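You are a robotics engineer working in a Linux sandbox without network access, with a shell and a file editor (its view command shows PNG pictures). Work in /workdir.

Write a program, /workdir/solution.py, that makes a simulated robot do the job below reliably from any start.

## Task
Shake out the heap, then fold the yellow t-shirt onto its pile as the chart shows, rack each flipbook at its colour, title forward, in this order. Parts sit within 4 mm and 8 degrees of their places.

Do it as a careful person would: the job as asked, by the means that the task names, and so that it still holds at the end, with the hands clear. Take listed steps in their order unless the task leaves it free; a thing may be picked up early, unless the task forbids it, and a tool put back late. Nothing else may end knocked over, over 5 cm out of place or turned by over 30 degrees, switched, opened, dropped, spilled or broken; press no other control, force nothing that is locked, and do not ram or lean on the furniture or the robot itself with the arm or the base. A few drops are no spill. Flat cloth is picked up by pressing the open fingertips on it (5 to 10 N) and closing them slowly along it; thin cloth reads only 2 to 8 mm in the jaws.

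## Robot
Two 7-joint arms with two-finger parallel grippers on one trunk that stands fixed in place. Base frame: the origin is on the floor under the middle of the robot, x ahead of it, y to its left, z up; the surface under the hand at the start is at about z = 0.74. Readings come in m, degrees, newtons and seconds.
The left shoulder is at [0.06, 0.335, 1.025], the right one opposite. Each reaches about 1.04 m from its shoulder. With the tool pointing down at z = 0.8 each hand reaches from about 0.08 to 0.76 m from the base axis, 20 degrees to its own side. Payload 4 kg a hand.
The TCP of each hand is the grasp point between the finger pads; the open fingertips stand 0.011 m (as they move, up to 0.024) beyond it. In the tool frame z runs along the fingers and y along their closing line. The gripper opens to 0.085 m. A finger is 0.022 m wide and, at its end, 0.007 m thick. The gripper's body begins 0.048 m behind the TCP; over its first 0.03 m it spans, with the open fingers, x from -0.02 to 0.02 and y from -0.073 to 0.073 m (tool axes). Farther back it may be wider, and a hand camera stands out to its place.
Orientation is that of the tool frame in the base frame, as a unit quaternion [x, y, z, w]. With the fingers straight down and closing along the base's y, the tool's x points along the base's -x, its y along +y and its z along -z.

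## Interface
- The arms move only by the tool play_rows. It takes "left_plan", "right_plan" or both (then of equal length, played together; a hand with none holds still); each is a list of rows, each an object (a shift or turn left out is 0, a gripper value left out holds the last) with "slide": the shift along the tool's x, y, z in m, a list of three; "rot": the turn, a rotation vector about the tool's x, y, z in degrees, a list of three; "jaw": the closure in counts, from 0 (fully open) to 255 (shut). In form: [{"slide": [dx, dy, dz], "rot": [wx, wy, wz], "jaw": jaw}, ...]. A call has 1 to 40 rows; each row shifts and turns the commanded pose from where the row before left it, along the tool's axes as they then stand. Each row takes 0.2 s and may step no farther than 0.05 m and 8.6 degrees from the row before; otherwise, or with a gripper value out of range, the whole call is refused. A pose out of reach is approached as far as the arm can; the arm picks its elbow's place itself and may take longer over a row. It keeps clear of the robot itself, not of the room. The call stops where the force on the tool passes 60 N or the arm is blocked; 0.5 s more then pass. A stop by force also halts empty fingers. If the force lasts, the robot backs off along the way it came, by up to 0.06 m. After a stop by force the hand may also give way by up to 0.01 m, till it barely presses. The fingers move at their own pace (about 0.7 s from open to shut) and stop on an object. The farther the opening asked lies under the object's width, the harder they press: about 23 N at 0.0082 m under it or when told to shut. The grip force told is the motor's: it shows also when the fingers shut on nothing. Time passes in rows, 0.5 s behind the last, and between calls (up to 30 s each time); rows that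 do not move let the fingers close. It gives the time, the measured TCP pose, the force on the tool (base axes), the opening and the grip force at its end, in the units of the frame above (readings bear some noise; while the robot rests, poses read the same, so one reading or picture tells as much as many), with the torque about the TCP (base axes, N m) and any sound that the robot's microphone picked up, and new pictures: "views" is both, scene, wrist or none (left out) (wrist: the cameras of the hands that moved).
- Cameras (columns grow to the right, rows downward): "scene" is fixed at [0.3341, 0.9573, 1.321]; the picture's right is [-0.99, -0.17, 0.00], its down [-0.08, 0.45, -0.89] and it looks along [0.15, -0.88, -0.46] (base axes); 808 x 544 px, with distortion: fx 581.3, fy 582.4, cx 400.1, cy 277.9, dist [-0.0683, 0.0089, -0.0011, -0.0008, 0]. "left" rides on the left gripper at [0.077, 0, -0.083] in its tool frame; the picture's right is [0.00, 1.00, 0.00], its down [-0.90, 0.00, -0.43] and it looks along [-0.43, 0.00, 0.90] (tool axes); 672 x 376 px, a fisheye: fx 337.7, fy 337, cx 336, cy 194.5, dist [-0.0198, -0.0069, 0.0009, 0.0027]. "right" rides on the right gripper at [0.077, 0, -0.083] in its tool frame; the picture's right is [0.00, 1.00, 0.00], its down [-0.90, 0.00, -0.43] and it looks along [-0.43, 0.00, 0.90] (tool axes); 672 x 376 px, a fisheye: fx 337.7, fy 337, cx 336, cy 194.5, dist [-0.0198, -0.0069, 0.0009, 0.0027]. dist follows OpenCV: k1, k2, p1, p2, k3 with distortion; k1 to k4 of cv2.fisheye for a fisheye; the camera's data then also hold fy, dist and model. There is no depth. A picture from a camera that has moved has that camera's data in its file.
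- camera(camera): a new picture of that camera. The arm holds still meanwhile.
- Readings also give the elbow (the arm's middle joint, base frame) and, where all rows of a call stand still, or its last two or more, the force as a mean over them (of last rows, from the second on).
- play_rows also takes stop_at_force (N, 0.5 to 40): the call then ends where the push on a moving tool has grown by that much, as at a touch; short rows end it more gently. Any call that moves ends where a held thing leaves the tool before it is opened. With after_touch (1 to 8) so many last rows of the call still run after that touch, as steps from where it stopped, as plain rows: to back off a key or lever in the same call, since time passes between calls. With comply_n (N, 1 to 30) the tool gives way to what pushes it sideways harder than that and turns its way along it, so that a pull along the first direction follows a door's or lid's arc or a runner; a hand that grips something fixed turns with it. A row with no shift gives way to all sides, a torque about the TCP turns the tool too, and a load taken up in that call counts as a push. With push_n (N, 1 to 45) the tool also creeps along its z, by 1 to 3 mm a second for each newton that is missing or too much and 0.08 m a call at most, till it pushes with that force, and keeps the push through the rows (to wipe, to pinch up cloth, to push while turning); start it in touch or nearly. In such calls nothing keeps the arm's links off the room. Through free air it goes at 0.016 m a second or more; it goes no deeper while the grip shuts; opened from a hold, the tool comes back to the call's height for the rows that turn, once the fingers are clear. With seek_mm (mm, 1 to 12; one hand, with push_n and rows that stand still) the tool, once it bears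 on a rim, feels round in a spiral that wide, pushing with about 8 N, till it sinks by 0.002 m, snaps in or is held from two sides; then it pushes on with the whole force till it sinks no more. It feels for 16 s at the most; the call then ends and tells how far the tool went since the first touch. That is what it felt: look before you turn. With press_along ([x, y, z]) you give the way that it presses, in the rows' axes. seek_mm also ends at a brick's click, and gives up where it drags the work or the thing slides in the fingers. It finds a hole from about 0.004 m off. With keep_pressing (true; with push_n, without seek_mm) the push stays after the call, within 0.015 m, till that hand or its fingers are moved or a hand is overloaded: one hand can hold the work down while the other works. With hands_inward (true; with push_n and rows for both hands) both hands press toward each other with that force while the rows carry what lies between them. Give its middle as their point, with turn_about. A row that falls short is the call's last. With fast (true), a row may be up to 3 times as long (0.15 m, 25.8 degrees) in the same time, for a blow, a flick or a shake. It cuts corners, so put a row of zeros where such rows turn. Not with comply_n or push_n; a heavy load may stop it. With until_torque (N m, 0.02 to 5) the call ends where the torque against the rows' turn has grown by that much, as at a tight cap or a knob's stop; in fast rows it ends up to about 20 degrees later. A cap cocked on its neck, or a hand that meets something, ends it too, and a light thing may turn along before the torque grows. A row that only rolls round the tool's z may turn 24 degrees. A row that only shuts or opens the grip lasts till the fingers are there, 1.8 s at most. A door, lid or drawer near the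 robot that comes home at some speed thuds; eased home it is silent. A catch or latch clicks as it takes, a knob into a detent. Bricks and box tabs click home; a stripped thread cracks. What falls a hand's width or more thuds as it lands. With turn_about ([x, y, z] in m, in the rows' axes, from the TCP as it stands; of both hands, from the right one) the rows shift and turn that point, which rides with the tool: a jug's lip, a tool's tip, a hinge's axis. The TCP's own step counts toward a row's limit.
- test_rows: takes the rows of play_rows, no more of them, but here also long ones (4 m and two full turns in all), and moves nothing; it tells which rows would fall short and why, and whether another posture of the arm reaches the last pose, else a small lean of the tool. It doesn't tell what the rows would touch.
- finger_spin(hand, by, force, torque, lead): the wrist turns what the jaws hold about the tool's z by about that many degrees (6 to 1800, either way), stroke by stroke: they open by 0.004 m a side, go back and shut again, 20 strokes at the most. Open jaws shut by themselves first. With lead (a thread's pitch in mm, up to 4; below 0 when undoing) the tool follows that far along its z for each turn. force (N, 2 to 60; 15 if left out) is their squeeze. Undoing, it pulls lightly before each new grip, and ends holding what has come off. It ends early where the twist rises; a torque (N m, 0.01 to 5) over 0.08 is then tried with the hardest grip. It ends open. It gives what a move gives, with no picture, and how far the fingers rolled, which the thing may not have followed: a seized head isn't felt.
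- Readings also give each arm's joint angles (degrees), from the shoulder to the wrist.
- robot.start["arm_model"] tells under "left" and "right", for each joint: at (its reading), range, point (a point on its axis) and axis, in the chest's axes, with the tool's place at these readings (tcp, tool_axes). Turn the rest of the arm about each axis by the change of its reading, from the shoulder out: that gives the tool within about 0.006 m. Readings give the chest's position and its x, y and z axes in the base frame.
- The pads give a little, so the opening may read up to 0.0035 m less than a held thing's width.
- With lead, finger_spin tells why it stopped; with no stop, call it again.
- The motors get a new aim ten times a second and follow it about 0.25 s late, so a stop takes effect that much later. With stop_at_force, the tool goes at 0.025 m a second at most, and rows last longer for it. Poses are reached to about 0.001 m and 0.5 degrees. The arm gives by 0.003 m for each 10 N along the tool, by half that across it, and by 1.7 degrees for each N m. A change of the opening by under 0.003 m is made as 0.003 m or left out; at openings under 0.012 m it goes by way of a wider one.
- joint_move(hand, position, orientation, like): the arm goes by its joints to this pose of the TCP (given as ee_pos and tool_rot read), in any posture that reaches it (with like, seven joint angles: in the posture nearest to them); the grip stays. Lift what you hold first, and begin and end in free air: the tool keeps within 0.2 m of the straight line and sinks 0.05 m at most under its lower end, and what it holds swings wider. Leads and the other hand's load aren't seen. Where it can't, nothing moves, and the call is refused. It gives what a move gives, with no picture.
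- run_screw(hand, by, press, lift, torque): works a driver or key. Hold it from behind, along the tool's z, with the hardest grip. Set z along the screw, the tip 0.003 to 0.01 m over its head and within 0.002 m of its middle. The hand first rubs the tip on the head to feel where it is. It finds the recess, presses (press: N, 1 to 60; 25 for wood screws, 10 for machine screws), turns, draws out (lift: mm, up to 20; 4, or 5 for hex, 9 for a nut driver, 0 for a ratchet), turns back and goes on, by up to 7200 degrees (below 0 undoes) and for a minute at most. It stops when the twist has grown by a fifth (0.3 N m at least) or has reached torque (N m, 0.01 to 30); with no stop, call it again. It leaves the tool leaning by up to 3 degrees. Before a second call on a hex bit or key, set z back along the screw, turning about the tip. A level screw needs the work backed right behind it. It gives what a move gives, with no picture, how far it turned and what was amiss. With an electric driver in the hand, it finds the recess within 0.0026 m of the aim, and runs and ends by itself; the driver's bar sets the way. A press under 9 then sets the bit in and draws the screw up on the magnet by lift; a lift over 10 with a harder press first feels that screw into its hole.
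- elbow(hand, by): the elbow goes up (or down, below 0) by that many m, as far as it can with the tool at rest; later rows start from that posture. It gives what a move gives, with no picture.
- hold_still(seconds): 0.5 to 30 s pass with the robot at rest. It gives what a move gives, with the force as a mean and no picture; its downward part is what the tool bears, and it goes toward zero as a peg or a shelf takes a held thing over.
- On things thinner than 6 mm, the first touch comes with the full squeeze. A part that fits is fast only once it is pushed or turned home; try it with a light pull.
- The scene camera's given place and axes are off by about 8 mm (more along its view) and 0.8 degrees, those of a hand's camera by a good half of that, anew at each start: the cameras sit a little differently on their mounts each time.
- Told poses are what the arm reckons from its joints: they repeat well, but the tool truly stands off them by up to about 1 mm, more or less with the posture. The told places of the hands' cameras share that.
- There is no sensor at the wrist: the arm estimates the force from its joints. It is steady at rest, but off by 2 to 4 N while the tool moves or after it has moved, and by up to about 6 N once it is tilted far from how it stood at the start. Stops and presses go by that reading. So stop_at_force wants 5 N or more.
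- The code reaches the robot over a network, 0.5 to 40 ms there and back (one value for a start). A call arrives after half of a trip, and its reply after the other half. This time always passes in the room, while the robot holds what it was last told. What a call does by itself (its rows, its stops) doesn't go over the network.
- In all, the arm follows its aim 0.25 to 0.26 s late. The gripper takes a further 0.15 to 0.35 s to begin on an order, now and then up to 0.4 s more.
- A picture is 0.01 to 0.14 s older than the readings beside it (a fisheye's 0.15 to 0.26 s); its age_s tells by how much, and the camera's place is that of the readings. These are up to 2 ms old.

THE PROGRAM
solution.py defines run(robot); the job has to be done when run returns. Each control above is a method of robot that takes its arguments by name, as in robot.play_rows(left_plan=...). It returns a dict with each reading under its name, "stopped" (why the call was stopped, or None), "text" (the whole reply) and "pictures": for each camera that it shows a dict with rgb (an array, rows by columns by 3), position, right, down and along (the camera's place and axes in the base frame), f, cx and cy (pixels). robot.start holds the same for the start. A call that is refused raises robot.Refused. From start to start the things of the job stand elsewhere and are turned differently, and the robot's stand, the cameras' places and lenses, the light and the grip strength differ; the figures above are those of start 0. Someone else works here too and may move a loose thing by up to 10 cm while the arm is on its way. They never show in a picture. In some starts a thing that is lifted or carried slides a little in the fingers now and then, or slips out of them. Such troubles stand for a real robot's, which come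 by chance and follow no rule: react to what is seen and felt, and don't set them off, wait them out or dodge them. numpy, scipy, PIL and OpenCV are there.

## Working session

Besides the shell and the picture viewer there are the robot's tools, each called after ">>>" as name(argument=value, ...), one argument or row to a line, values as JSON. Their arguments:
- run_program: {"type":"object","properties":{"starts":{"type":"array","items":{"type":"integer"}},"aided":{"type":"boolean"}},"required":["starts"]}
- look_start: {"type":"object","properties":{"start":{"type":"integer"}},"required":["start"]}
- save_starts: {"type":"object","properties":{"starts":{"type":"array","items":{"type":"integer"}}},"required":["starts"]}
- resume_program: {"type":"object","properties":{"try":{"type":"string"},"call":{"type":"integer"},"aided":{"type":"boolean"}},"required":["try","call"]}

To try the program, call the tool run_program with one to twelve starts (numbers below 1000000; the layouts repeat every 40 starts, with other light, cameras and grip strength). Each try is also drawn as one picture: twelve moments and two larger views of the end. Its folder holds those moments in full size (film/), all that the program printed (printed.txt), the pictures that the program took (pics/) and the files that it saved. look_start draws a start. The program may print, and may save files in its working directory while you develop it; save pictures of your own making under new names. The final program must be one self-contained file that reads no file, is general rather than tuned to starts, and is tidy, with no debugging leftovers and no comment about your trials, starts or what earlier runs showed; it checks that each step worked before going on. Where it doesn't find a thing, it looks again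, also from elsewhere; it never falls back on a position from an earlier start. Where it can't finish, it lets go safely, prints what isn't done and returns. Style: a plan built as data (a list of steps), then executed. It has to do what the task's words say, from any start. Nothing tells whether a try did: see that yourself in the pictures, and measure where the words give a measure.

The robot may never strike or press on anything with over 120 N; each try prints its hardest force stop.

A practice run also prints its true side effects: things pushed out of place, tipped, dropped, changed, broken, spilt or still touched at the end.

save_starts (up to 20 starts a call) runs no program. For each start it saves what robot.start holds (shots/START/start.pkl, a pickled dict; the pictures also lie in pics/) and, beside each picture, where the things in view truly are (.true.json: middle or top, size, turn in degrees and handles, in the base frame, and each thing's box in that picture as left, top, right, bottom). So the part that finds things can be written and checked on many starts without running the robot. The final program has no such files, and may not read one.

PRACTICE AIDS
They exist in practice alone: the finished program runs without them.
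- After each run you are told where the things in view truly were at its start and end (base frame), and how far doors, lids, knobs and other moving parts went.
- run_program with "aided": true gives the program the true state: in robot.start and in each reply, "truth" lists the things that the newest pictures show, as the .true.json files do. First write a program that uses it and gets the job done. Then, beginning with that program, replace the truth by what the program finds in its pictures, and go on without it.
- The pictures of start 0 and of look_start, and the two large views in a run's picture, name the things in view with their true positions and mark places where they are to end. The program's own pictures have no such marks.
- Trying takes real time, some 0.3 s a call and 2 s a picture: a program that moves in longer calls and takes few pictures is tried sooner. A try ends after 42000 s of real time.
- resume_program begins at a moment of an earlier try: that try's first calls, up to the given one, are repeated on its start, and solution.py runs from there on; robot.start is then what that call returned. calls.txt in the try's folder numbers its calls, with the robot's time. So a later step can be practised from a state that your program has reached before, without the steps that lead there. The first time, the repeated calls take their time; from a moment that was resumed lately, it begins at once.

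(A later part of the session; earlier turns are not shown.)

View /workdir/runs/026_start61/film.png

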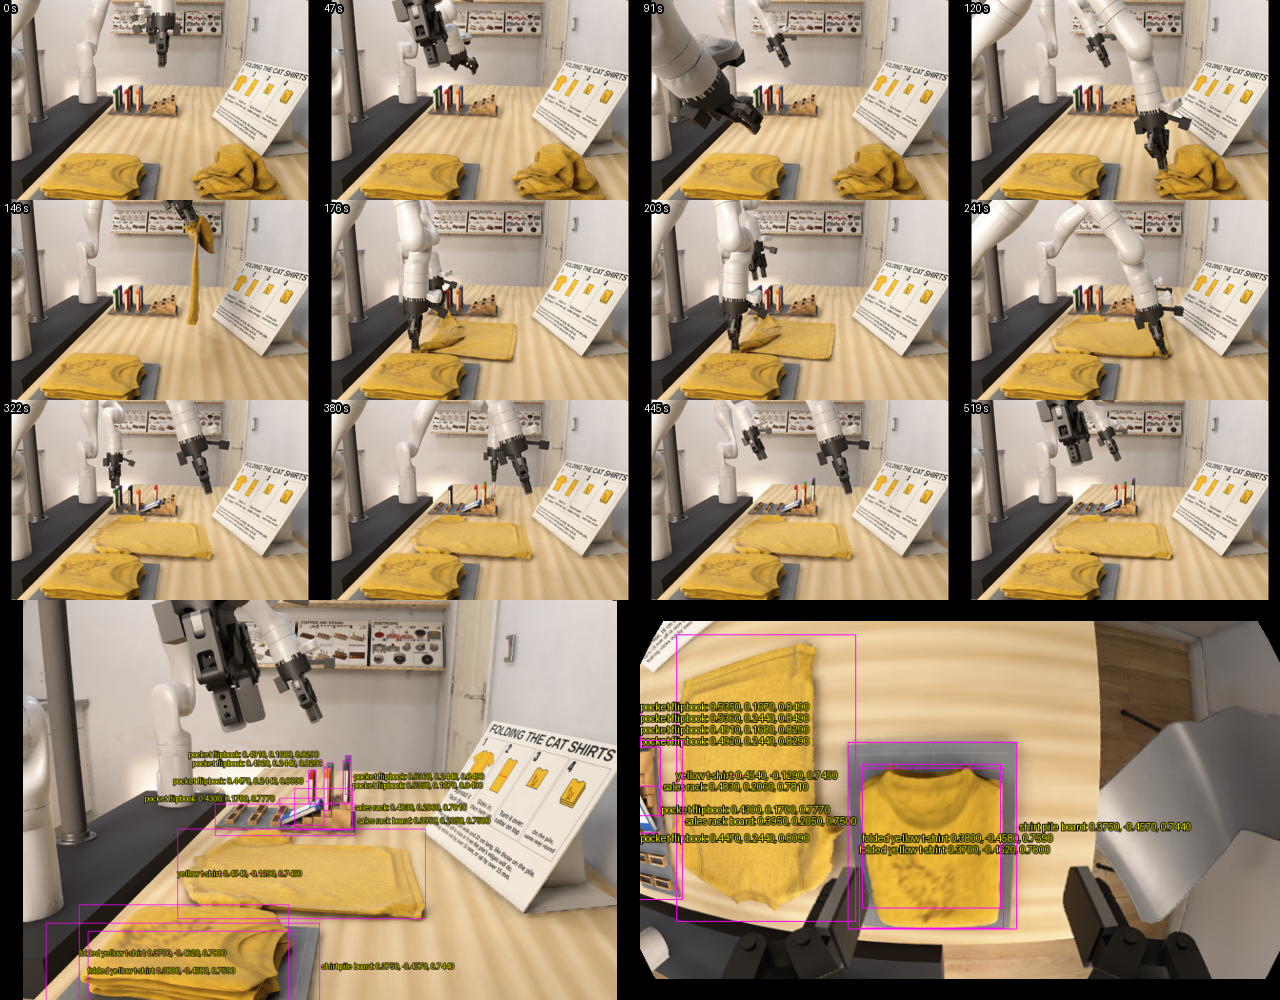

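```bash
cd /workdir; ls; wc -l src/parts/*.py; cat src/parts/70_books.py
```

```text
pics
runs
shots
solution.py
src
start0
tmp
   47 src/parts/00_head.py
  132 src/parts/10_geometry.py
  107 src/parts/20_view.py
  101 src/parts/30_rig.py
  103 src/parts/40_findrack.py
  136 src/parts/50_findshirt.py
  129 src/parts/60_survey.py
  118 src/parts/62_cloth.py
  138 src/parts/64_spread.py
  175 src/parts/66_fold.py
   83 src/parts/70_books.py
   59 src/parts/90_plan.py
 1328 total
# ---------------------------------------------------------------- racking the books

BOOK_JAW, BOOK_GRIP_DEPTH = 48, 0.012


def pocket_of(job, slot):
    """The frame of a pocket and the height of its floor."""
    ahead, left, dot_z = DOTS[slot]
    return job.rack.moved(ahead + DOT_TO_POCKET, left), dot_z - 0.001


def filled_pockets(job):
    """Look down on the rack, bring its place up to date and tell which pockets hold their books."""
    view = look_down(job, "left", job.rack.moved(0.02), 0.37)
    measured = measure_rack(view, job.rack)
    if measured:
        job.rack = measured[0]
    pockets = [pocket_of(job, slot) for slot in range(len(DOTS))]
    return [find_book(view, pocket, (0.012, 0.007), colour, floor + BOOK_TALL) is not None
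            for (pocket, floor), colour in zip(pockets, job.colours)]


def find_standing_book(job, slot):
    for ahead, left in ((-0.15, 0.0), (-0.1, 0.0), (-0.15, -0.12), (-0.15, 0.12)):
        view = look_down(job, "left", job.rack.moved(ahead, left), 0.37)
        book = find_book(view, job.rack.moved(-0.16, left), (0.09, 0.09), job.colours[slot], BOARD_TOP + BOOK_TALL)
        if book:
            return book
    raise Trouble("the book is not to be seen")


def seat_book(job, seat, axes, pocket):
    """Lower the held book into a pocket, trying to either side where it meets the rim."""
    rig = job.rig
    for ahead, left in ((0, 0), (0.004, 0), (-0.004, 0), (0, 0.002), (0, -0.002), (0.009, 0), (-0.009, 0)):
        spot = seat + pocket.axes @ vec(ahead, left, 0)
        rig.move({"left": (spot + (POCKET_DEPTH + 0.012) * UP, axes)}, step=0.03)
        for force in (10, 14):
            rig.move({"left": (spot - 0.002 * UP, axes)}, stop_at_force=force)
            short = rig.pose("left")[0][2] - seat[2]
            print("short", short)
            if short < POCKET_DEPTH / 2:
                return True
        rig.move({"left": rig.shifted("left", 0.008 * UP)})
    return False


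def carry_book(job, slot, book):
    rig = job.rig
    pocket, floor = pocket_of(job, slot)
    held = BOOK_TALL - BOOK_GRIP_DEPTH
    grip, seat = book.point(0, 0, BOARD_TOP + held), pocket.point(0, 0, floor + held)
    cruise = max(BOARD_TOP, floor - 0.02) + BOOK_TALL + 0.015 + held
    lean = lean_for("left", [at_height(seat, cruise - FINGER_TIP)], pocket.heading)
    take, put = facing(book.heading, lean), facing(pocket.heading, lean)
    rig.travel("left", grip + 0.1 * UP, take)
    rig.follow({"left": [(grip + 0.04 * UP, take, BOOK_JAW)] * 2})
    if rig.move({"left": (grip, take)}, stop_at_force=10):
        raise Trouble("the fingers met something beside the book")
    rig.jaws({"left": SHUT})
    if abs(rig.opening("left") - BOOK_WIDE) > 0.006:
        raise Trouble("the book is not in the fingers")
    way = [(grip + 0.025 * UP, take), (at_height(grip, cruise), take), (at_height(seat, cruise), put)]
    rig.follow({"left": way + [(seat + 0.04 * UP, put)]}, step=0.03)
    seated = seat_book(job, seat, put, pocket)
    if not seated:
        rig.follow({"left": way[::-1]}, step=0.03)
        rig.move({"left": (grip, take)}, stop_at_force=12)
    rig.jaws({"left": BOOK_JAW + 12})
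    rig.follow({"left": [rig.shifted("left", 0.07 * UP), (*rig.shifted("left", 0.08 * UP), OPEN)]})
    if not seated:
        raise Trouble("the book would not go into its pocket")


def rack_book(job, slot):
    if not filled_pockets(job)[slot]:
        carry_book(job, slot, find_standing_book(job, slot))


def check_rack(job):
    filled = filled_pockets(job)
    if not all(filled):
        raise Trouble(f"{filled.count(False)} of the pockets lack their books")
```

```bash
cd /workdir; cat src/parts/00_head.py src/parts/10_geometry.py src/parts/20_view.py src/parts/30_rig.py
```

```text
"""Shake out, fold and stack the t-shirt, then rack the flipbooks by colour."""
import itertools
from collections import Counter, namedtuple
from functools import partial

import cv2
import numpy as np
from scipy import ndimage
from scipy.optimize import least_squares, linear_sum_assignment
from scipy.spatial.transform import Rotation

HANDS = ("left", "right")
SIDE = {"left": 1, "right": -1}
OTHER = {"left": "right", "right": "left"}
UP = np.array([0.0, 0.0, 1.0])
TABLE = 0.74

# The robot. Tool axes: z along the fingers, y along their closing line, camera on the +x side.
SHOULDER = {hand: np.array([0.06, 0.335 * SIDE[hand], 1.025]) for hand in HANDS}
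UPPER_ARM, FOREARM, WRIST_TO_TCP = 0.4208, 0.3143, 0.3095
ARM_FOLDED, ARM_SPAN, WRIST_BEND = 0.275, 0.70, 106.0
FINGER_TIP = 0.022
CAMERA_PLACE = np.array([0.077, 0.0, -0.083])
CAMERA_AXES = np.array([[0, 1, 0], [-0.9034, 0, -0.4288], [-0.4288, 0, 0.9034]]).T
FINGER_IN_PICTURE = np.array([(35, 380), (75, 295), (130, 280), (185, 228), (238, 228), (240, 310), (205, 380)])
OPEN, SHUT = 0, 255

# The shirt, lying flat and as the chart folds it, and its pile.
SHIRT_LONG, BODY_HALF, COLLAR_HALF, SLEEVE_AT = 0.425, 0.153, 0.05, 0.14
FOLDED_LONG, FOLDED_HALF = 0.224, 0.091
PILE_TOP = TABLE + 0.051
BESIDE_PILE = 0.148     # from the pile's middle to where open fingers clear its board

# The rack, in a frame between the dots of its middle tier: (ahead, left, height) of each colour dot.
BOARD_TOP = TABLE + 0.009
DOTS = np.array([(0.044 * (tier - 1), 0.038 * side, BOARD_TOP + 0.009 + 0.02 * tier)
                 for tier in range(3) for side in (1, -1)])
DOT_RADIUS, DOT_TO_POCKET, POCKET_DEPTH = 0.0062, 0.0208, 0.016
BOOK_THICK, BOOK_WIDE, BOOK_TALL = 0.012, 0.056, 0.104


class Trouble(Exception):
    """A step did not work out."""


class Missed(Trouble):
    """The fingers came up empty, and the work lies as it did."""
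# ---------------------------------------------------------------- geometry

def vec(*values):
    return np.array(values, float)


def unit(v):
    return np.asarray(v, float) / np.linalg.norm(v)


def at_height(point, z):
    return vec(point[0], point[1], z)


def turn(axis, degrees):
    i, j = {"x": (1, 2), "y": (2, 0), "z": (0, 1)}[axis]
    matrix, angle = np.eye(3), np.radians(degrees)
    matrix[i, i] = matrix[j, j] = np.cos(angle)
    matrix[j, i], matrix[i, j] = np.sin(angle), -np.sin(angle)
    return matrix


def heading_of(v):
    return float(np.degrees(np.arctan2(v[1], v[0])))


def towards(heading):
    return turn("z", heading)[:, 0]


def wrap(degrees):
    return (degrees + 180.0) % 360.0 - 180.0


class Frame:
    """An upright frame: `ahead` runs along its heading, `left` across it."""

    def __init__(self, origin, heading=0.0):
        self.origin, self.heading = at_height(origin, 0.0), float(heading)
        self.axes = turn("z", heading)

    def point(self, ahead, left=0.0, z=TABLE):
        return self.origin + np.stack(np.broadcast_arrays(ahead, left, z), -1) @ self.axes.T

    def local(self, points):
        return (np.asarray(points)[..., :2] - self.origin[:2]) @ self.axes[:2, :2]

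    def moved(self, ahead, left=0.0, by=0.0):
        return Frame(self.point(ahead, left), self.heading + by)


def facing(heading, lean=0.0, roll=0.0):
    """Fingers down, tilted by `lean` toward `heading` and by `roll` to its left; the camera leads."""
    return turn("z", heading) @ turn("x", roll) @ turn("y", -lean) @ np.diag([1.0, -1.0, -1.0])


def tilted(axes, heading, by):
    """The same tool with its fingers swung further toward `heading`."""
    return turn("z", heading) @ turn("y", -by) @ turn("z", -heading) @ axes


def bearing(hand, point):
    return heading_of(point - SHOULDER[hand])


def stretch(hand, place, axes):
    """How far the wrist is from the shoulder at this tool pose."""
    return np.linalg.norm(place - WRIST_TO_TCP * axes[:, 2] - SHOULDER[hand])


def tips_at(point, axes, clear=0.0):
    """The tool pose that puts the lowest edge of the fingertips `clear` above a point."""
    return point - FINGER_TIP * axes[:, 2] + (0.011 * abs(axes[2, 0]) + clear) * UP, axes


def lean_for(hand, points, heading, liked=0):
    """The lean toward `heading`, nearest to the liked one, with which the fingertips reach all the points."""
    for lean in sorted(range(-20, 70), key=lambda lean: abs(lean - liked)):
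        if all(ARM_FOLDED < stretch(hand, *tips_at(point, facing(heading, lean))) < ARM_SPAN for point in points):
            return lean
    return 70


def sight(hand, place, target, heading=0.0):
    """The tool pose whose camera looks at `target` from `place`, or from as near it as the arm gets."""
    place = np.array(place, float)
    for _ in range(80):
        along = unit(target - place)
        right = unit(np.cross(along, towards(heading)))
        axes = np.array([right, np.cross(along, right), along]).T @ CAMERA_AXES.T
        tcp = place - axes @ CAMERA_PLACE
        span = stretch(hand, tcp, axes)
        if ARM_FOLDED < span < ARM_SPAN:
            break
        place += 0.01 * towards(bearing(hand, place)) * (1 if span <= ARM_FOLDED else -1)
    return tcp, axes


def elbow_up(hand, place, axes):
    """The joint angles that give a tool pose with the elbow on top."""
    wrist = place - WRIST_TO_TCP * axes[:, 2] - SHOULDER[hand]
    span = np.linalg.norm(wrist)

    def corner(a, b, opposite):
        return np.degrees(np.arccos(np.clip((a * a + b * b - opposite ** 2) / (2 * a * b), -1, 1)))

    swing = heading_of(wrist)
    shoulder = np.degrees(np.arccos(wrist[2] / span)) - corner(UPPER_ARM, span, FOREARM)
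    elbow = 180.0 - corner(UPPER_ARM, FOREARM, span)
    wrist_turn = (turn("z", swing) @ turn("y", shoulder + elbow)).T @ axes @ turn("z", 180)
    roll = heading_of(wrist_turn[:, 2])
    roll = roll if abs(roll) < 100 else wrap(roll + 180)
    rest = turn("z", -roll) @ wrist_turn
    pitch, spin = heading_of(rest[[2, 0], 2]), heading_of(rest[1, [1, 0]])
    side = SIDE[hand]
    return [float(angle) for angle in (-side * swing, shoulder, 0, elbow, side * roll, pitch, side * spin)]


def within_reach(hand, point, axes, give=0.0):
    """The pose with the fingertips at a point, tilted from `axes` no more than the arm needs.

    With `give`, the point may come that much nearer to the shoulder."""
    heading = bearing(hand, point)
    for nearer in np.arange(0.0, give + 0.001, 0.02):
        for by in sorted(range(-40, 86, 2), key=abs):
            pose = tips_at(point - nearer * towards(heading), tilted(axes, heading, by))
            downward = -pose[1][2, 2]
            span = ARM_SPAN + (0.02 if downward < 0.35 else 0.0)
            if downward > 0.05 and ARM_FOLDED < stretch(hand, *pose) < span:
                if abs(elbow_up(hand, *pose)[5]) < WRIST_BEND:
                    return pose
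    raise Trouble(f"the {hand} hand cannot reach {np.round(point, 2)}")
# ---------------------------------------------------------------- pictures

def tint_of(colours):
    """How yellow each colour is."""
    red, green, blue = np.moveaxis(colours + 4.0, -1, 0)
    return np.log(np.sqrt(red * green) / blue)


class View:
    """A hand camera's picture. `mount` is that camera's shift and turn from its told place."""

    def __init__(self, picture, mount):
        self.rgb = np.asarray(picture["rgb"])
        self.mount = mount
        self.told_place = np.array(picture["position"], float)
        self.told_axes = np.array([picture["right"], picture["down"], picture["along"]], float).T
        self.focal = vec(picture["f"], picture["fy"])
        self.middle = vec(picture["cx"], picture["cy"])
        self.lens = np.append(np.asarray(picture["dist"], float)[::-1], 1.0)
        self.free = np.ones(self.rgb.shape[:2], np.uint8)
        mirrored = FINGER_IN_PICTURE * (-1, 1) + (self.rgb.shape[1], 0)
        cv2.fillPoly(self.free, [FINGER_IN_PICTURE, mirrored], 0)
        smooth = cv2.blur(self.rgb, (3, 3))
        self.free[(tint_of(smooth) > 0.7) & (smooth[..., 0] > 110)] = 1

    @property
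    def place(self):
        return self.told_place + self.told_axes @ self.mount[:3]

    @property
    def axes(self):
        return self.told_axes @ Rotation.from_rotvec(self.mount[3:]).as_matrix()

    def pixels(self, points):
        seen = (points - self.place) @ self.axes
        radius = np.linalg.norm(seen[..., :2], axis=-1, keepdims=True) + 1e-9
        angle = np.arctan2(radius, seen[..., 2:])
        bent = angle * np.polyval(self.lens, np.minimum(angle, 1.4) ** 2)
        return self.middle + self.focal * seen[..., :2] * bent / radius

    def rays(self, pixels):
        flat = (np.asarray(pixels, float) - self.middle) / self.focal
        bent = np.linalg.norm(flat, axis=-1, keepdims=True) + 1e-9
        angle = bent
        for _ in range(4):
            angle = bent / np.polyval(self.lens, angle ** 2)
        return np.concatenate([flat / bent * np.sin(angle), np.cos(angle)], -1) @ self.axes.T

    def hide(self, frame, ahead, left, top):
        """Leave out the part of the picture that a box on the table takes up."""
        steps = np.linspace(-1, 1, 5)
        box = frame.point(ahead * steps[:, None, None], left * steps[None, :, None], vec(TABLE, top))
        corners = np.clip(self.pixels(box).reshape(-1, 2), -2000, 2000).astype(np.int32)
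        cv2.fillConvexPoly(self.free, cv2.convexHull(corners), 0)

    def sample(self, points):
        """The colours at a grid of points, and which of them are in the picture, clear of the fingers."""
        where = self.pixels(points).astype(np.float32)
        colours = cv2.remap(self.rgb.astype(np.float32), where, None, cv2.INTER_LINEAR)
        return colours, cv2.remap(self.free, where, None, cv2.INTER_NEAREST) > 0


class Patch:
    """A level grid of points about a frame's origin: rows run ahead, columns to the left."""

    def __init__(self, frame, ahead, left, z, pitch):
        self.frame, self.z, self.pitch = frame, z, pitch
        self.ahead = pitch * np.arange(-round(ahead / pitch), round(ahead / pitch) + 1)
        self.left = pitch * np.arange(-round(left / pitch), round(left / pitch) + 1)
        self.points = frame.point(self.ahead[:, None], self.left[None, :], z)

    def point(self, row, column):
        return self.frame.point(self.ahead[0] + self.pitch * row, self.left[0] + self.pitch * column, self.z)


def calibrate(views):
    """Fit the views' common mount so that the rays to features which two of them show meet."""
    mount, sift, matcher = views[0].mount, cv2.SIFT_create(contrastThreshold=0.015), cv2.BFMatcher()
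    features = [sift.detectAndCompute(cv2.cvtColor(view.rgb, cv2.COLOR_RGB2GRAY), view.free) for view in views]
    pairs = []
    for i, j in itertools.combinations(range(len(views)), 2):
        (spots_i, marks_i), (spots_j, marks_j) = features[i], features[j]
        if min(len(spots_i), len(spots_j)) < 2:
            continue
        good = [a for a, b in matcher.knnMatch(marks_i, marks_j, k=2) if a.distance < 0.75 * b.distance]
        if good:
            pairs.append((views[i], np.array([spots_i[m.queryIdx].pt for m in good]),
                          views[j], np.array([spots_j[m.trainIdx].pt for m in good])))
    expected = np.repeat([0.003, 0.005], 3)

    def misses(scaled):
        mount[:] = scaled * expected
        found = [scaled]
        for a, pixels_a, b, pixels_b in pairs:
            base = unit(b.place - a.place)
            normal_a, normal_b = np.cross(base, a.rays(pixels_a)), np.cross(base, b.rays(pixels_b))
            spread = np.sqrt(np.sum(normal_a ** 2 + normal_b ** 2, 1))
            found.append(a.focal[0] * np.cross(normal_a, normal_b) @ base / spread)
        return np.concatenate(found)

    scaled = np.zeros(6)
    for tolerance in (3.0, 1.0, 0.5):
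        scaled = least_squares(misses, scaled, loss="cauchy", f_scale=tolerance).x
    agreeing = int(np.sum(np.abs(misses(scaled)[6:]) < 1.0))
    if agreeing < 40:
        mount[:] = 0.0
    return agreeing >= 40
# ---------------------------------------------------------------- arms

class Rig:
    """The robot's controls in terms of base-frame poses: a pose is (place, axes)."""

    def __init__(self, robot):
        self.robot = robot
        self.state = dict(robot.start)
        self.mounts = {hand: np.zeros(6) for hand in HANDS}
        self.aims = {}

    def call(self, control, **arguments):
        try:
            reply = getattr(self.robot, control)(**arguments)
        except self.robot.Refused as refusal:
            raise Trouble(f"{control} was refused: {refusal}") from refusal
        self.state.update(reply)
        return reply

    def pose(self, hand):
        return vec(*self.state[hand + "_ee_pos"]), Rotation.from_quat(self.state[hand + "_tool_rot"]).as_matrix()

    def opening(self, hand):
        return self.state[hand + "_opening"]

    def force(self, hand):
        return vec(*self.state[hand + "_ft_force"])

    def commanded(self, hand):
        """Where rows start from: an arm that presses on something stands short of its aim."""
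        if hand in self.aims and np.linalg.norm(self.force(hand)) > 3.5:
            return self.aims[hand]
        return self.pose(hand)

    def follow(self, ways, step=0.045, twist=8.0, slack=0.016, **options):
        """Lead the hands together through their ways, lists of (place, axes) or (place, axes, jaw).

        Returns why a touch stopped them, if `stop_at_force` is given and one did."""
        here = {hand: self.commanded(hand) for hand in ways}
        plans = {hand: [] for hand in ways}
        for goals in zip(*ways.values()):
            legs = {hand: (goal[0] - here[hand][0], Rotation.from_matrix(here[hand][1].T @ goal[1]).as_rotvec())
                    for hand, goal in zip(ways, goals)}
            count = max(1, *(int(np.ceil(max(np.linalg.norm(shift) / step, np.degrees(np.linalg.norm(spin)) / twist)))
                             for shift, spin in legs.values()))
            for hand, goal in zip(ways, goals):
                shift, spin = legs[hand]
                for k in range(count):
                    axes = here[hand][1] @ Rotation.from_rotvec(spin * k / count).as_matrix()
                    row = {"slide": (axes.T @ shift / count).tolist(), "rot": np.degrees(spin / count).tolist()}
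                    plans[hand].append({**row, "jaw": int(goal[2])} if len(goal) > 2 else row)
                here[hand] = goal[:2]
        stopped = None
        for first in range(0, len(next(iter(plans.values()))), 40):
            rows = {hand + "_plan": plan[first:first + 40] for hand, plan in plans.items()}
            stopped = self.call("play_rows", **rows, **options).get("stopped")
            if stopped:
                break
        missed = [hand for hand in ways if np.linalg.norm(self.pose(hand)[0] - here[hand][0]) > slack]
        if not (stopped or missed):
            self.aims.update(here)
            return None
        for hand in ways:
            self.aims.pop(hand, None)
        if stopped and "stop_at_force" in options and "left the tool" not in stopped:
            return stopped
        raise Trouble(stopped or f"the {missed[0]} hand fell short of its place")

    def move(self, goals, **options):
        return self.follow({hand: [goal] for hand, goal in goals.items()}, **options)

    def dash(self, ways):
        self.follow(ways, step=0.14, twist=20.0, slack=0.025, fast=True)

    def shifted(self, hand, shift):
        place, axes = self.pose(hand)
        return place + shift, axes

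    def tips(self, hand):
        place, axes = self.pose(hand)
        return place + FINGER_TIP * axes[:, 2]

    def travel(self, hand, place, axes):
        """Go through free air by the joints, which also sets the elbow back on top."""
        self.aims.pop(hand, None)
        try:
            self.call("joint_move", hand=hand, position=place.tolist(), like=elbow_up(hand, place, axes),
                      orientation=Rotation.from_matrix(axes).as_quat().tolist())
        except Trouble:
            self.move({hand: (place, axes)})
        if np.linalg.norm(self.pose(hand)[0] - place) > 0.012:
            raise Trouble(f"the {hand} hand did not get to its place")

    def jaws(self, closures):
        self.call("play_rows", **{hand + "_plan": [{"jaw": int(jaw)}] for hand, jaw in closures.items()})

    def look(self, hand):
        return View(self.call("camera", camera=hand)["pictures"][hand], self.mounts[hand])

    def settle(self):
        self.call("hold_still", seconds=0.5)
```

```bash
cd /workdir; cat src/parts/40_findrack.py src/parts/50_findshirt.py src/parts/60_survey.py
```

```text
# ---------------------------------------------------------------- finding the rack and the books

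def shades(colours):
    """Colours as brightness (at half weight) and two opponent tints, all logarithmic."""
    red, green, blue = np.moveaxis(np.log(np.asarray(colours, np.float32) + 16.0), -1, 0)
    return np.stack([(red + green + blue) / 6.0, red - green, (red + green) / 2.0 - blue], -1)


def disc(radius):
    span = np.arange(-int(radius) - 1, int(radius) + 2)
    return np.clip(radius + 0.5 - np.hypot(span[:, None], span[None, :]), 0, 1).astype(np.float32)


def dot_contrast(view, patch):
    """How much a dot-sized disc at each point differs from the plain wood to both sides of it."""
    colours, seen = view.sample(patch.points)
    kernel = disc(DOT_RADIUS / patch.pitch)
    mean = cv2.filter2D(shades(colours), -1, kernel / kernel.sum())
    gap = round(2.6 * DOT_RADIUS / patch.pitch)
    before, after = np.roll(mean, gap, 1), np.roll(mean, -gap, 1)
    contrast = np.linalg.norm(mean - (before + after) / 2, axis=-1) - np.linalg.norm(before - after, axis=-1)
    wooden = np.minimum(before[..., 2], after[..., 2]) > 0.05
    return np.maximum(contrast, 0.0) * (seen & wooden)


def spot_rack(view):
    """The rack's frame, roughly, from its pattern of six dots; None if the view does not show it."""
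    best, pitch = (0.0, None), 0.002
    for heading in range(-30, 31, 5):
        frame = Frame(view.place, heading)
        patches = [Patch(frame, 0.36, 0.6, z, pitch) for z in DOTS[::2, 2]]
        maps = [ndimage.maximum_filter(dot_contrast(view, patch), 3) for patch in patches]
        scores = np.sort([np.roll(maps[i // 2], -np.round(dot[:2] / pitch).astype(int), (0, 1))
                          for i, dot in enumerate(DOTS)], 0)
        score = scores[:3].mean(0) * (scores[0] > 0.02)
        if score.max() > best[0]:
            cell = np.unravel_index(score.argmax(), score.shape)
            best = (score.max(), Frame(patches[0].point(*cell), heading))
    return best[1] if best[0] > 0.15 else None


def measure_rack(view, rack):
    """The rack's exact frame and its dots' colours (None where one is hidden), or None."""
    places, colours = {}, [None] * len(DOTS)
    for i, dot in enumerate(DOTS):
        patch = Patch(rack.moved(*dot[:2]), 0.014, 0.032, dot[2], 0.0004)
        near = np.hypot(patch.ahead[:, None], patch.left[None, :]) < 0.009
        contrast = dot_contrast(view, patch) * near
        if contrast.max() < 0.12:
            continue
        row, column = np.unravel_index(contrast.argmax(), contrast.shape)
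        patch = Patch(Frame(patch.point(row, column), rack.heading), 0.0085, 0.012, dot[2], 0.0004)
        sample = view.sample(patch.points)[0]
        radius = np.hypot(patch.ahead[:, None], patch.left[None, :])
        colour, wood = np.median(sample[radius < 0.003], 0), np.median(sample[:, [0, -1]], (0, 1))
        inside = (sample - wood) @ (colour - wood) > 0.5 * np.sum((colour - wood) ** 2)
        inside = ndimage.binary_opening(inside & (radius < 0.0085), disc(10) > 0.5)
        if 0.7 < inside.sum() * patch.pitch ** 2 / (np.pi * DOT_RADIUS ** 2) < 1.3:
            places[i], colours[i] = patch.point(*ndimage.center_of_mass(inside))[:2], colour
    if len(places) < 4:
        return None
    model, found = DOTS[list(places)], np.array(list(places.values()))

    def misses(pose):
        return (Frame(pose, pose[2]).point(*model.T)[:, :2] - found).ravel()

    fit = least_squares(misses, [*rack.origin[:2], rack.heading], loss="cauchy", f_scale=0.0007,
                        x_scale=[0.001, 0.001, 1.0])
    return (Frame(fit.x, fit.x[2]), colours) if np.median(np.abs(fit.fun)) < 0.0015 else None


def book_face_score(view, patch, colour):
    """How well an even, sharply bounded face of a book's colour and cross-section fits at each point."""
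    sample, seen = view.sample(patch.points)
    shade = shades(sample)
    thick, wide = round(BOOK_THICK / patch.pitch / 2), round(BOOK_WIDE / patch.pitch / 2)
    rim = round(0.002 / patch.pitch)
    inner = (2 * (wide - rim) + 1, 2 * (thick - rim) + 1)
    mean = cv2.blur(shade, inner)
    unevenness = np.sum(cv2.blur(shade ** 2, inner) - mean ** 2, -1)
    edges = []
    for axis, half, strip in ((0, thick, (inner[0], rim | 1)), (1, wide, (rim | 1, inner[1]))):
        band = cv2.blur(shade, strip)
        step = np.linalg.norm(np.roll(band, rim, axis) - np.roll(band, -rim, axis), axis=-1)
        edges += [np.log(np.roll(step, side * half, axis) + 0.02) for side in (1, -1)]
    mismatch = np.sum((mean - shades(colour)) ** 2, -1) / 0.45 ** 2
    visible = cv2.blur(seen.astype(np.float32), inner) > 0.5
    return np.exp(np.mean(edges, 0) - mismatch) / (1.0 + unevenness / 0.08 ** 2) * visible


def find_book(view, around, reach, colour, top):
    """The frame of the top face, at height `top`, of the upright book of this colour; or None."""
    found = around
    for span, pitch, turns in ((reach, 0.001, range(-12, 13, 4)), ((0.002, 0.002), 0.0004, np.arange(-3, 3.1, 0.75))):
        fits = []
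        for by in turns:
            patch = Patch(found.moved(0, 0, by), span[0] + 0.012, span[1] + 0.034, top, pitch)
            within = (np.abs(patch.ahead[:, None]) <= span[0]) & (np.abs(patch.left[None, :]) <= span[1])
            score = book_face_score(view, patch, colour) * within
            cell = np.unravel_index(score.argmax(), score.shape)
            fits.append((score[cell], Frame(patch.point(*cell), patch.frame.heading)))
        best, found = max(fits, key=lambda fit: fit[0])
    return found if best > 0.13 else None
# ---------------------------------------------------------------- finding the shirt and the pile

class Shape:
    """The outline of a piece of yellow cloth, seen from above."""

    def __init__(self, patch, mask, views=()):
        self.patch, self.mask, self.views = patch, mask, views
        contours = cv2.findContours(mask.astype(np.uint8), cv2.RETR_EXTERNAL, cv2.CHAIN_APPROX_NONE)[0]
        columns, rows = max(contours, key=len)[:, 0].T
        self.outline = patch.point(rows, columns)
        self.inside = patch.points[mask]
        self.centre = self.inside.mean(0)
        self.area = mask.sum() * patch.pitch ** 2

    def side_edge(self, frame, ahead, side, band=0.01):
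        """How far the cloth reaches to one side of the frame's axis, that far along it."""
        local = frame.local(self.outline)
        across = side * local[np.abs(local[:, 0] - ahead) < band, 1]
        return across.max() if len(across) else 0.0

    def end_edge(self, frame, left, end, band=0.01):
        """How far along the frame's axis the cloth's far (+1) or near (-1) end lies."""
        local = frame.local(self.outline)
        along = end * local[np.abs(local[:, 1] - left) < band, 0]
        return end * along.max() if len(along) else 0.0

    def straightened(self, frame, stations):
        """The frame moved onto the line midway between the cloth's sides at these stations."""
        middles = [(self.side_edge(frame, at, 1, 0.004) - self.side_edge(frame, at, -1, 0.004)) / 2 for at in stations]
        slope, offset = np.polyfit(stations, middles, 1)
        return frame.moved(0.0, offset, np.degrees(np.arctan(slope)))

    def farthest(self, point, near=None):
        """The outline's farthest spot from a point; with `near`, of its part about that place."""
        part = self.outline if near is None else self.outline[np.linalg.norm(self.outline - near, axis=1) < 0.1]
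        return part[np.linalg.norm((part - point)[:, :2], axis=1).argmax()]

    def nearest(self, point):
        return self.inside[np.linalg.norm((self.inside - point)[:, :2], axis=1).argmin()]

    def inset(self, tip, by):
        """A point that far into the cloth from a tip of its outline."""
        near = self.inside[np.linalg.norm((self.inside - tip)[:, :2], axis=1) < 0.05]
        return at_height(tip + by * unit(at_height(near.mean(0) - tip, 0.0)), TABLE)


def yellow_shapes(views, patch):
    """The pieces of cloth that the views agree on, largest first."""
    shown, denied = np.zeros((2, *patch.points.shape[:2]), bool)
    for view in views:
        colours, seen = view.sample(patch.points)
        tint, light = tint_of(cv2.GaussianBlur(colours, (0, 0), 0.7)), colours.sum(-1)
        seen &= light > 70
        plain = seen & (tint < 0.7)
        if plain.any():
            wood = np.median(tint[plain & (light >= np.percentile(light[plain], 60))])
            glare = np.clip((colours[..., 1] - 215) / 40, 0, 1)
            yellow = tint > np.maximum(wood + 0.38 - 0.25 * glare, 0.43)
            shown |= seen & yellow
            denied |= seen & ~yellow
    labels, count = ndimage.label(ndimage.binary_opening(shown & ~denied, np.ones((3, 3))))
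    masks = [ndimage.binary_fill_holes(labels == label) for label in range(1, count + 1)
             if np.sum(labels == label) * patch.pitch ** 2 > 0.011]
    return sorted((Shape(patch, mask, views) for mask in masks), key=lambda shape: -shape.area)


def on_grey(shape):
    """The share of a shape's surroundings that is grey board."""
    ring = ndimage.binary_dilation(shape.mask, iterations=7) & ~ndimage.binary_dilation(shape.mask, iterations=2)
    colours, seen = shape.views[0].sample(shape.patch.points)
    grey = (tint_of(colours) < 0.15) & (colours.sum(-1) < 560)
    return np.sum(grey & ring & seen) / max(1, np.sum(ring & seen))


def box_of(shape, heading):
    """The frame, length and width of the smallest rectangle round a shape, turned near `heading`."""
    boxes = []
    for by in np.arange(-30, 30.1, 0.5):
        frame = Frame(shape.centre, heading + by)
        local = frame.local(shape.outline)
        low, high = local.min(0), local.max(0)
        boxes.append((frame.moved(*(low + high) / 2), *(high - low)))
    return min(boxes, key=lambda box: box[1] * box[2])


def fit_hem(shape, headings, depth):
    """How badly a flat, free hem end fits at best, and the frame in its middle that points out of the shirt."""
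    fits = []
    for heading in headings:
        frame = Frame(shape.centre, heading)
        ahead, left = frame.local(shape.outline).T
        front = np.median(ahead[ahead > ahead.max() - 0.025])
        end = ahead > front - depth
        middle, half = (left[end].max() + left[end].min()) / 2, np.ptp(left[end]) / 2
        miss = np.minimum(np.abs(ahead[end] - front), np.abs(np.abs(left[end] - middle) - BODY_HALF))
        fits.append((np.sqrt(np.mean(miss ** 2)) + 0.3 * abs(half - BODY_HALF), frame.moved(front, middle)))
    return min(fits, key=lambda fit: fit[0])


def through_collar(shape, frame):
    """The shirt's frame, turned about its hem to start midway between the collar's tips where both show."""
    local = frame.local(shape.outline)
    parts = [local[np.abs(side * local[:, 1] - COLLAR_HALF) < 0.032] for side in (1, -1)]
    if not all(len(part) for part in parts):
        return frame
    left, right = (part[part[:, 0] < part[:, 0].min() + 0.003].mean(0) for part in parts)
    middle = frame.point(*(left + right) / 2)
    plausible = np.linalg.norm(left - right - (0.0, 2 * COLLAR_HALF)) < 0.018 and abs(left[0]) < 0.04
    return Frame(middle, heading_of(frame.point(SHIRT_LONG) - middle)) if plausible else frame


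def shows_print(shape, frame):
    """Whether the drawing on the shirt's front shows, given the frame at its collar."""
    patch = Patch(frame.moved(0.165), 0.06, 0.055, shape.patch.z, 0.001)
    shares = []
    for view in shape.views:
        colours, seen = view.sample(patch.points)
        light = cv2.GaussianBlur(colours[..., :2].sum(-1), (0, 0), 0.8)
        lines = light < 0.86 * cv2.morphologyEx(light, cv2.MORPH_CLOSE, np.ones((7, 7), np.uint8))
        shares.append(np.sum(lines & seen) / max(1, seen.sum()))
    print("print share", shares)
    return max(shares) > 0.006


def flat_frame(shape, hem):
    """The frame from the collar toward the hem, if the whole body lies flat and both sleeves are out."""
    frame = shape.straightened(hem.moved(-SHIRT_LONG), np.linspace(0.25, 0.39, 8))
    collar = np.mean([shape.end_edge(frame, side * 0.05, -1, 0.02) for side in (1, -1)])
    frame = frame.moved(collar)
    length = shape.end_edge(frame, 0.0, 1, 0.1)
    shoulders = [shape.end_edge(frame, side * 0.11, -1) for side in (1, -1)]
    sleeves = [shape.side_edge(frame, 0.13, side, 0.04) for side in (1, -1)]
    waist = [shape.side_edge(frame, at, side) for at in (0.25, 0.32) for side in (1, -1)]
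    print("flat?", length, np.round(shoulders, 3), np.round(sleeves, 3), np.round(waist, 3), frame.origin, frame.heading)
    whole = abs(length - SHIRT_LONG) < 0.022 and max(shoulders) < 0.06 and min(sleeves) > BODY_HALF + 0.01
    return frame if whole and np.ptp(waist) < 0.025 else None
# ---------------------------------------------------------------- survey

class Job:
    """The robot and what has been found out about the work."""

    def __init__(self, robot):
        self.rig = Rig(robot)
        self.rack = self.colours = self.pile = None
        self.work = None        # frame of the free table, where the collar is to lie
        self.shirt = None       # frame of the spread shirt, from its collar toward its hem
        self.last_seen = None   # where to look for the shirt first
        self.spread = None      # its shape as it lay spread
        self.holding = set()    # the hands that have cloth in them


def nearer_hand(point):
    return min(HANDS, key=lambda hand: np.linalg.norm(point - SHOULDER[hand]))


def look_down(job, hand, frame, height):
    target = frame.point(0.0)
    job.rig.travel(hand, *sight(hand, target + height * UP, target, frame.heading))
    job.rig.settle()
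    return job.rig.look(hand)


def calibrate_over(job, hand, target, overview):
    """Picture a spot from several sides and fit the camera's mount to those pictures."""
    views = [overview]
    for ahead, left, height, heading in ((0, 0.11, 0.28, -70), (0.03, 0.06, 0.25, -30), (0, 0, 0.32, 0),
                                         (0.06, -0.05, 0.25, 30), (0, -0.11, 0.28, 70)):
        job.rig.travel(hand, *sight(hand, target + vec(ahead, left, height), target, heading))
        job.rig.settle()
        views.append(job.rig.look(hand))
    calibrate(views)
    print(hand, "mount", job.rig.mounts[hand])


def overviews(job, hand):
    """Pictures from high above one place after another on a hand's side of the table."""
    for ahead, aside in ((0.53, 0.31), (0.5, 0.6), (0.5, 0.02), (0.75, 0.3), (0.36, 0.3)):
        yield look_down(job, hand, Frame(vec(ahead, SIDE[hand] * aside)), 0.52)


def survey_rack(job):
    for view in overviews(job, "left"):
        rough = spot_rack(view)
        if rough:
            job.work = rough.moved(-0.236, -0.35)
            park(job, "right")
            calibrate_over(job, "left", rough.point(-0.05, 0, TABLE + 0.05), view)
            measured = measure_rack(look_down(job, "left", rough.moved(-0.03), 0.34), spot_rack(view) or rough)
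            if measured and all(colour is not None for colour in measured[1]):
                job.rack, job.colours = measured
                return
    raise Trouble("the rack is not to be seen")


def look_at_pile(job, around, z):
    view = look_down(job, "right", around.moved(-0.025), 0.4)
    shapes = yellow_shapes([view], Patch(around, 0.17, 0.16, z, 0.001))
    return min(shapes, key=lambda shape: np.linalg.norm(around.local(shape.centre)), default=None)


def survey_pile(job):
    park(job, "left")
    for view in overviews(job, "right"):
        shapes = yellow_shapes([view], Patch(Frame(view.place), 0.4, 0.65, PILE_TOP - 0.015, 0.002))
        rough = max(shapes, key=on_grey, default=None)
        if rough is None or on_grey(rough) < 0.4:
            continue
        calibrate_over(job, "right", rough.centre + vec(0.04, 0, 0), view)
        pile = Frame(rough.centre)
        for _ in range(2):
            shape = look_at_pile(job, pile, PILE_TOP - 0.012)
            pile, length, width = box_of(shape, 0.0) if shape else (pile, 0.0, 0.0)
        print("pile", pile.origin, pile.heading, length, width)
        if abs(length - FOLDED_LONG) < 0.04 and abs(width - 2 * FOLDED_HALF) < 0.04:
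            job.pile = pile
            job.last_seen = next((other.centre for other in shapes if other is not rough), pile.point(0.3))
            job.work = work_frame(job)
            return
    raise Trouble("the pile is not to be seen")


def work_frame(job):
    """The free table between pile and rack: midway, but with room for a hand beside the books."""
    gap = -job.rack.local(job.pile.origin)[1]
    return job.rack.moved(-0.236, -np.clip(gap / 2 - 0.005, 0.328, 0.36))


def park(job, hand):
    """Take a hand out to its own side of the work, unless it is there already."""
    place = job.rig.pose(hand)[0]
    if SIDE[hand] * job.work.local(place)[1] < 0.3 or place[2] < TABLE + 0.2:
        spot = job.work.point(0.22, SIDE[hand] * 0.38, TABLE + 0.3)
        job.rig.travel(hand, *within_reach(hand, spot, facing(0, 15), give=0.2))


def hide_furniture(job, view):
    view.hide(job.pile, 0.13, 0.108, PILE_TOP)
    view.hide(job.rack.moved(-0.076), 0.165, 0.08, BOARD_TOP + BOOK_TALL)
    return view


def observe(job, focus, offsets=(0.0,), height=0.5, z=TABLE + 0.008):
    """The shirt's shape from above `focus`, or None; several sideways offsets see round the fingers."""
    eye = nearer_hand(focus)
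    park(job, OTHER[eye])
    views = []
    for left in offsets:
        views.append(hide_furniture(job, look_down(job, eye, Frame(focus).moved(-0.02, left), height)))
    shapes = yellow_shapes(views, Patch(Frame(focus), 0.36, 0.42, z, 0.002))
    return shapes[0] if shapes else None


def find_shirt(job):
    """The shirt's shape, wherever it lies."""
    foci = [job.last_seen] + [job.work.point(*spot) for spot in ((0.2, 0), (0.45, -0.35), (0.45, 0.1), (0.2, 0.45))]
    for focus in foci:
        for _ in range(3):
            shape = observe(job, focus, (0.11, -0.11), z=TABLE + 0.004)
            if shape is None:
                break
            job.last_seen = shape.centre
            if np.linalg.norm((shape.centre - focus)[:2]) < 0.11:
                return shape
            focus = shape.centre
    raise Trouble("the shirt is not to be seen")
```

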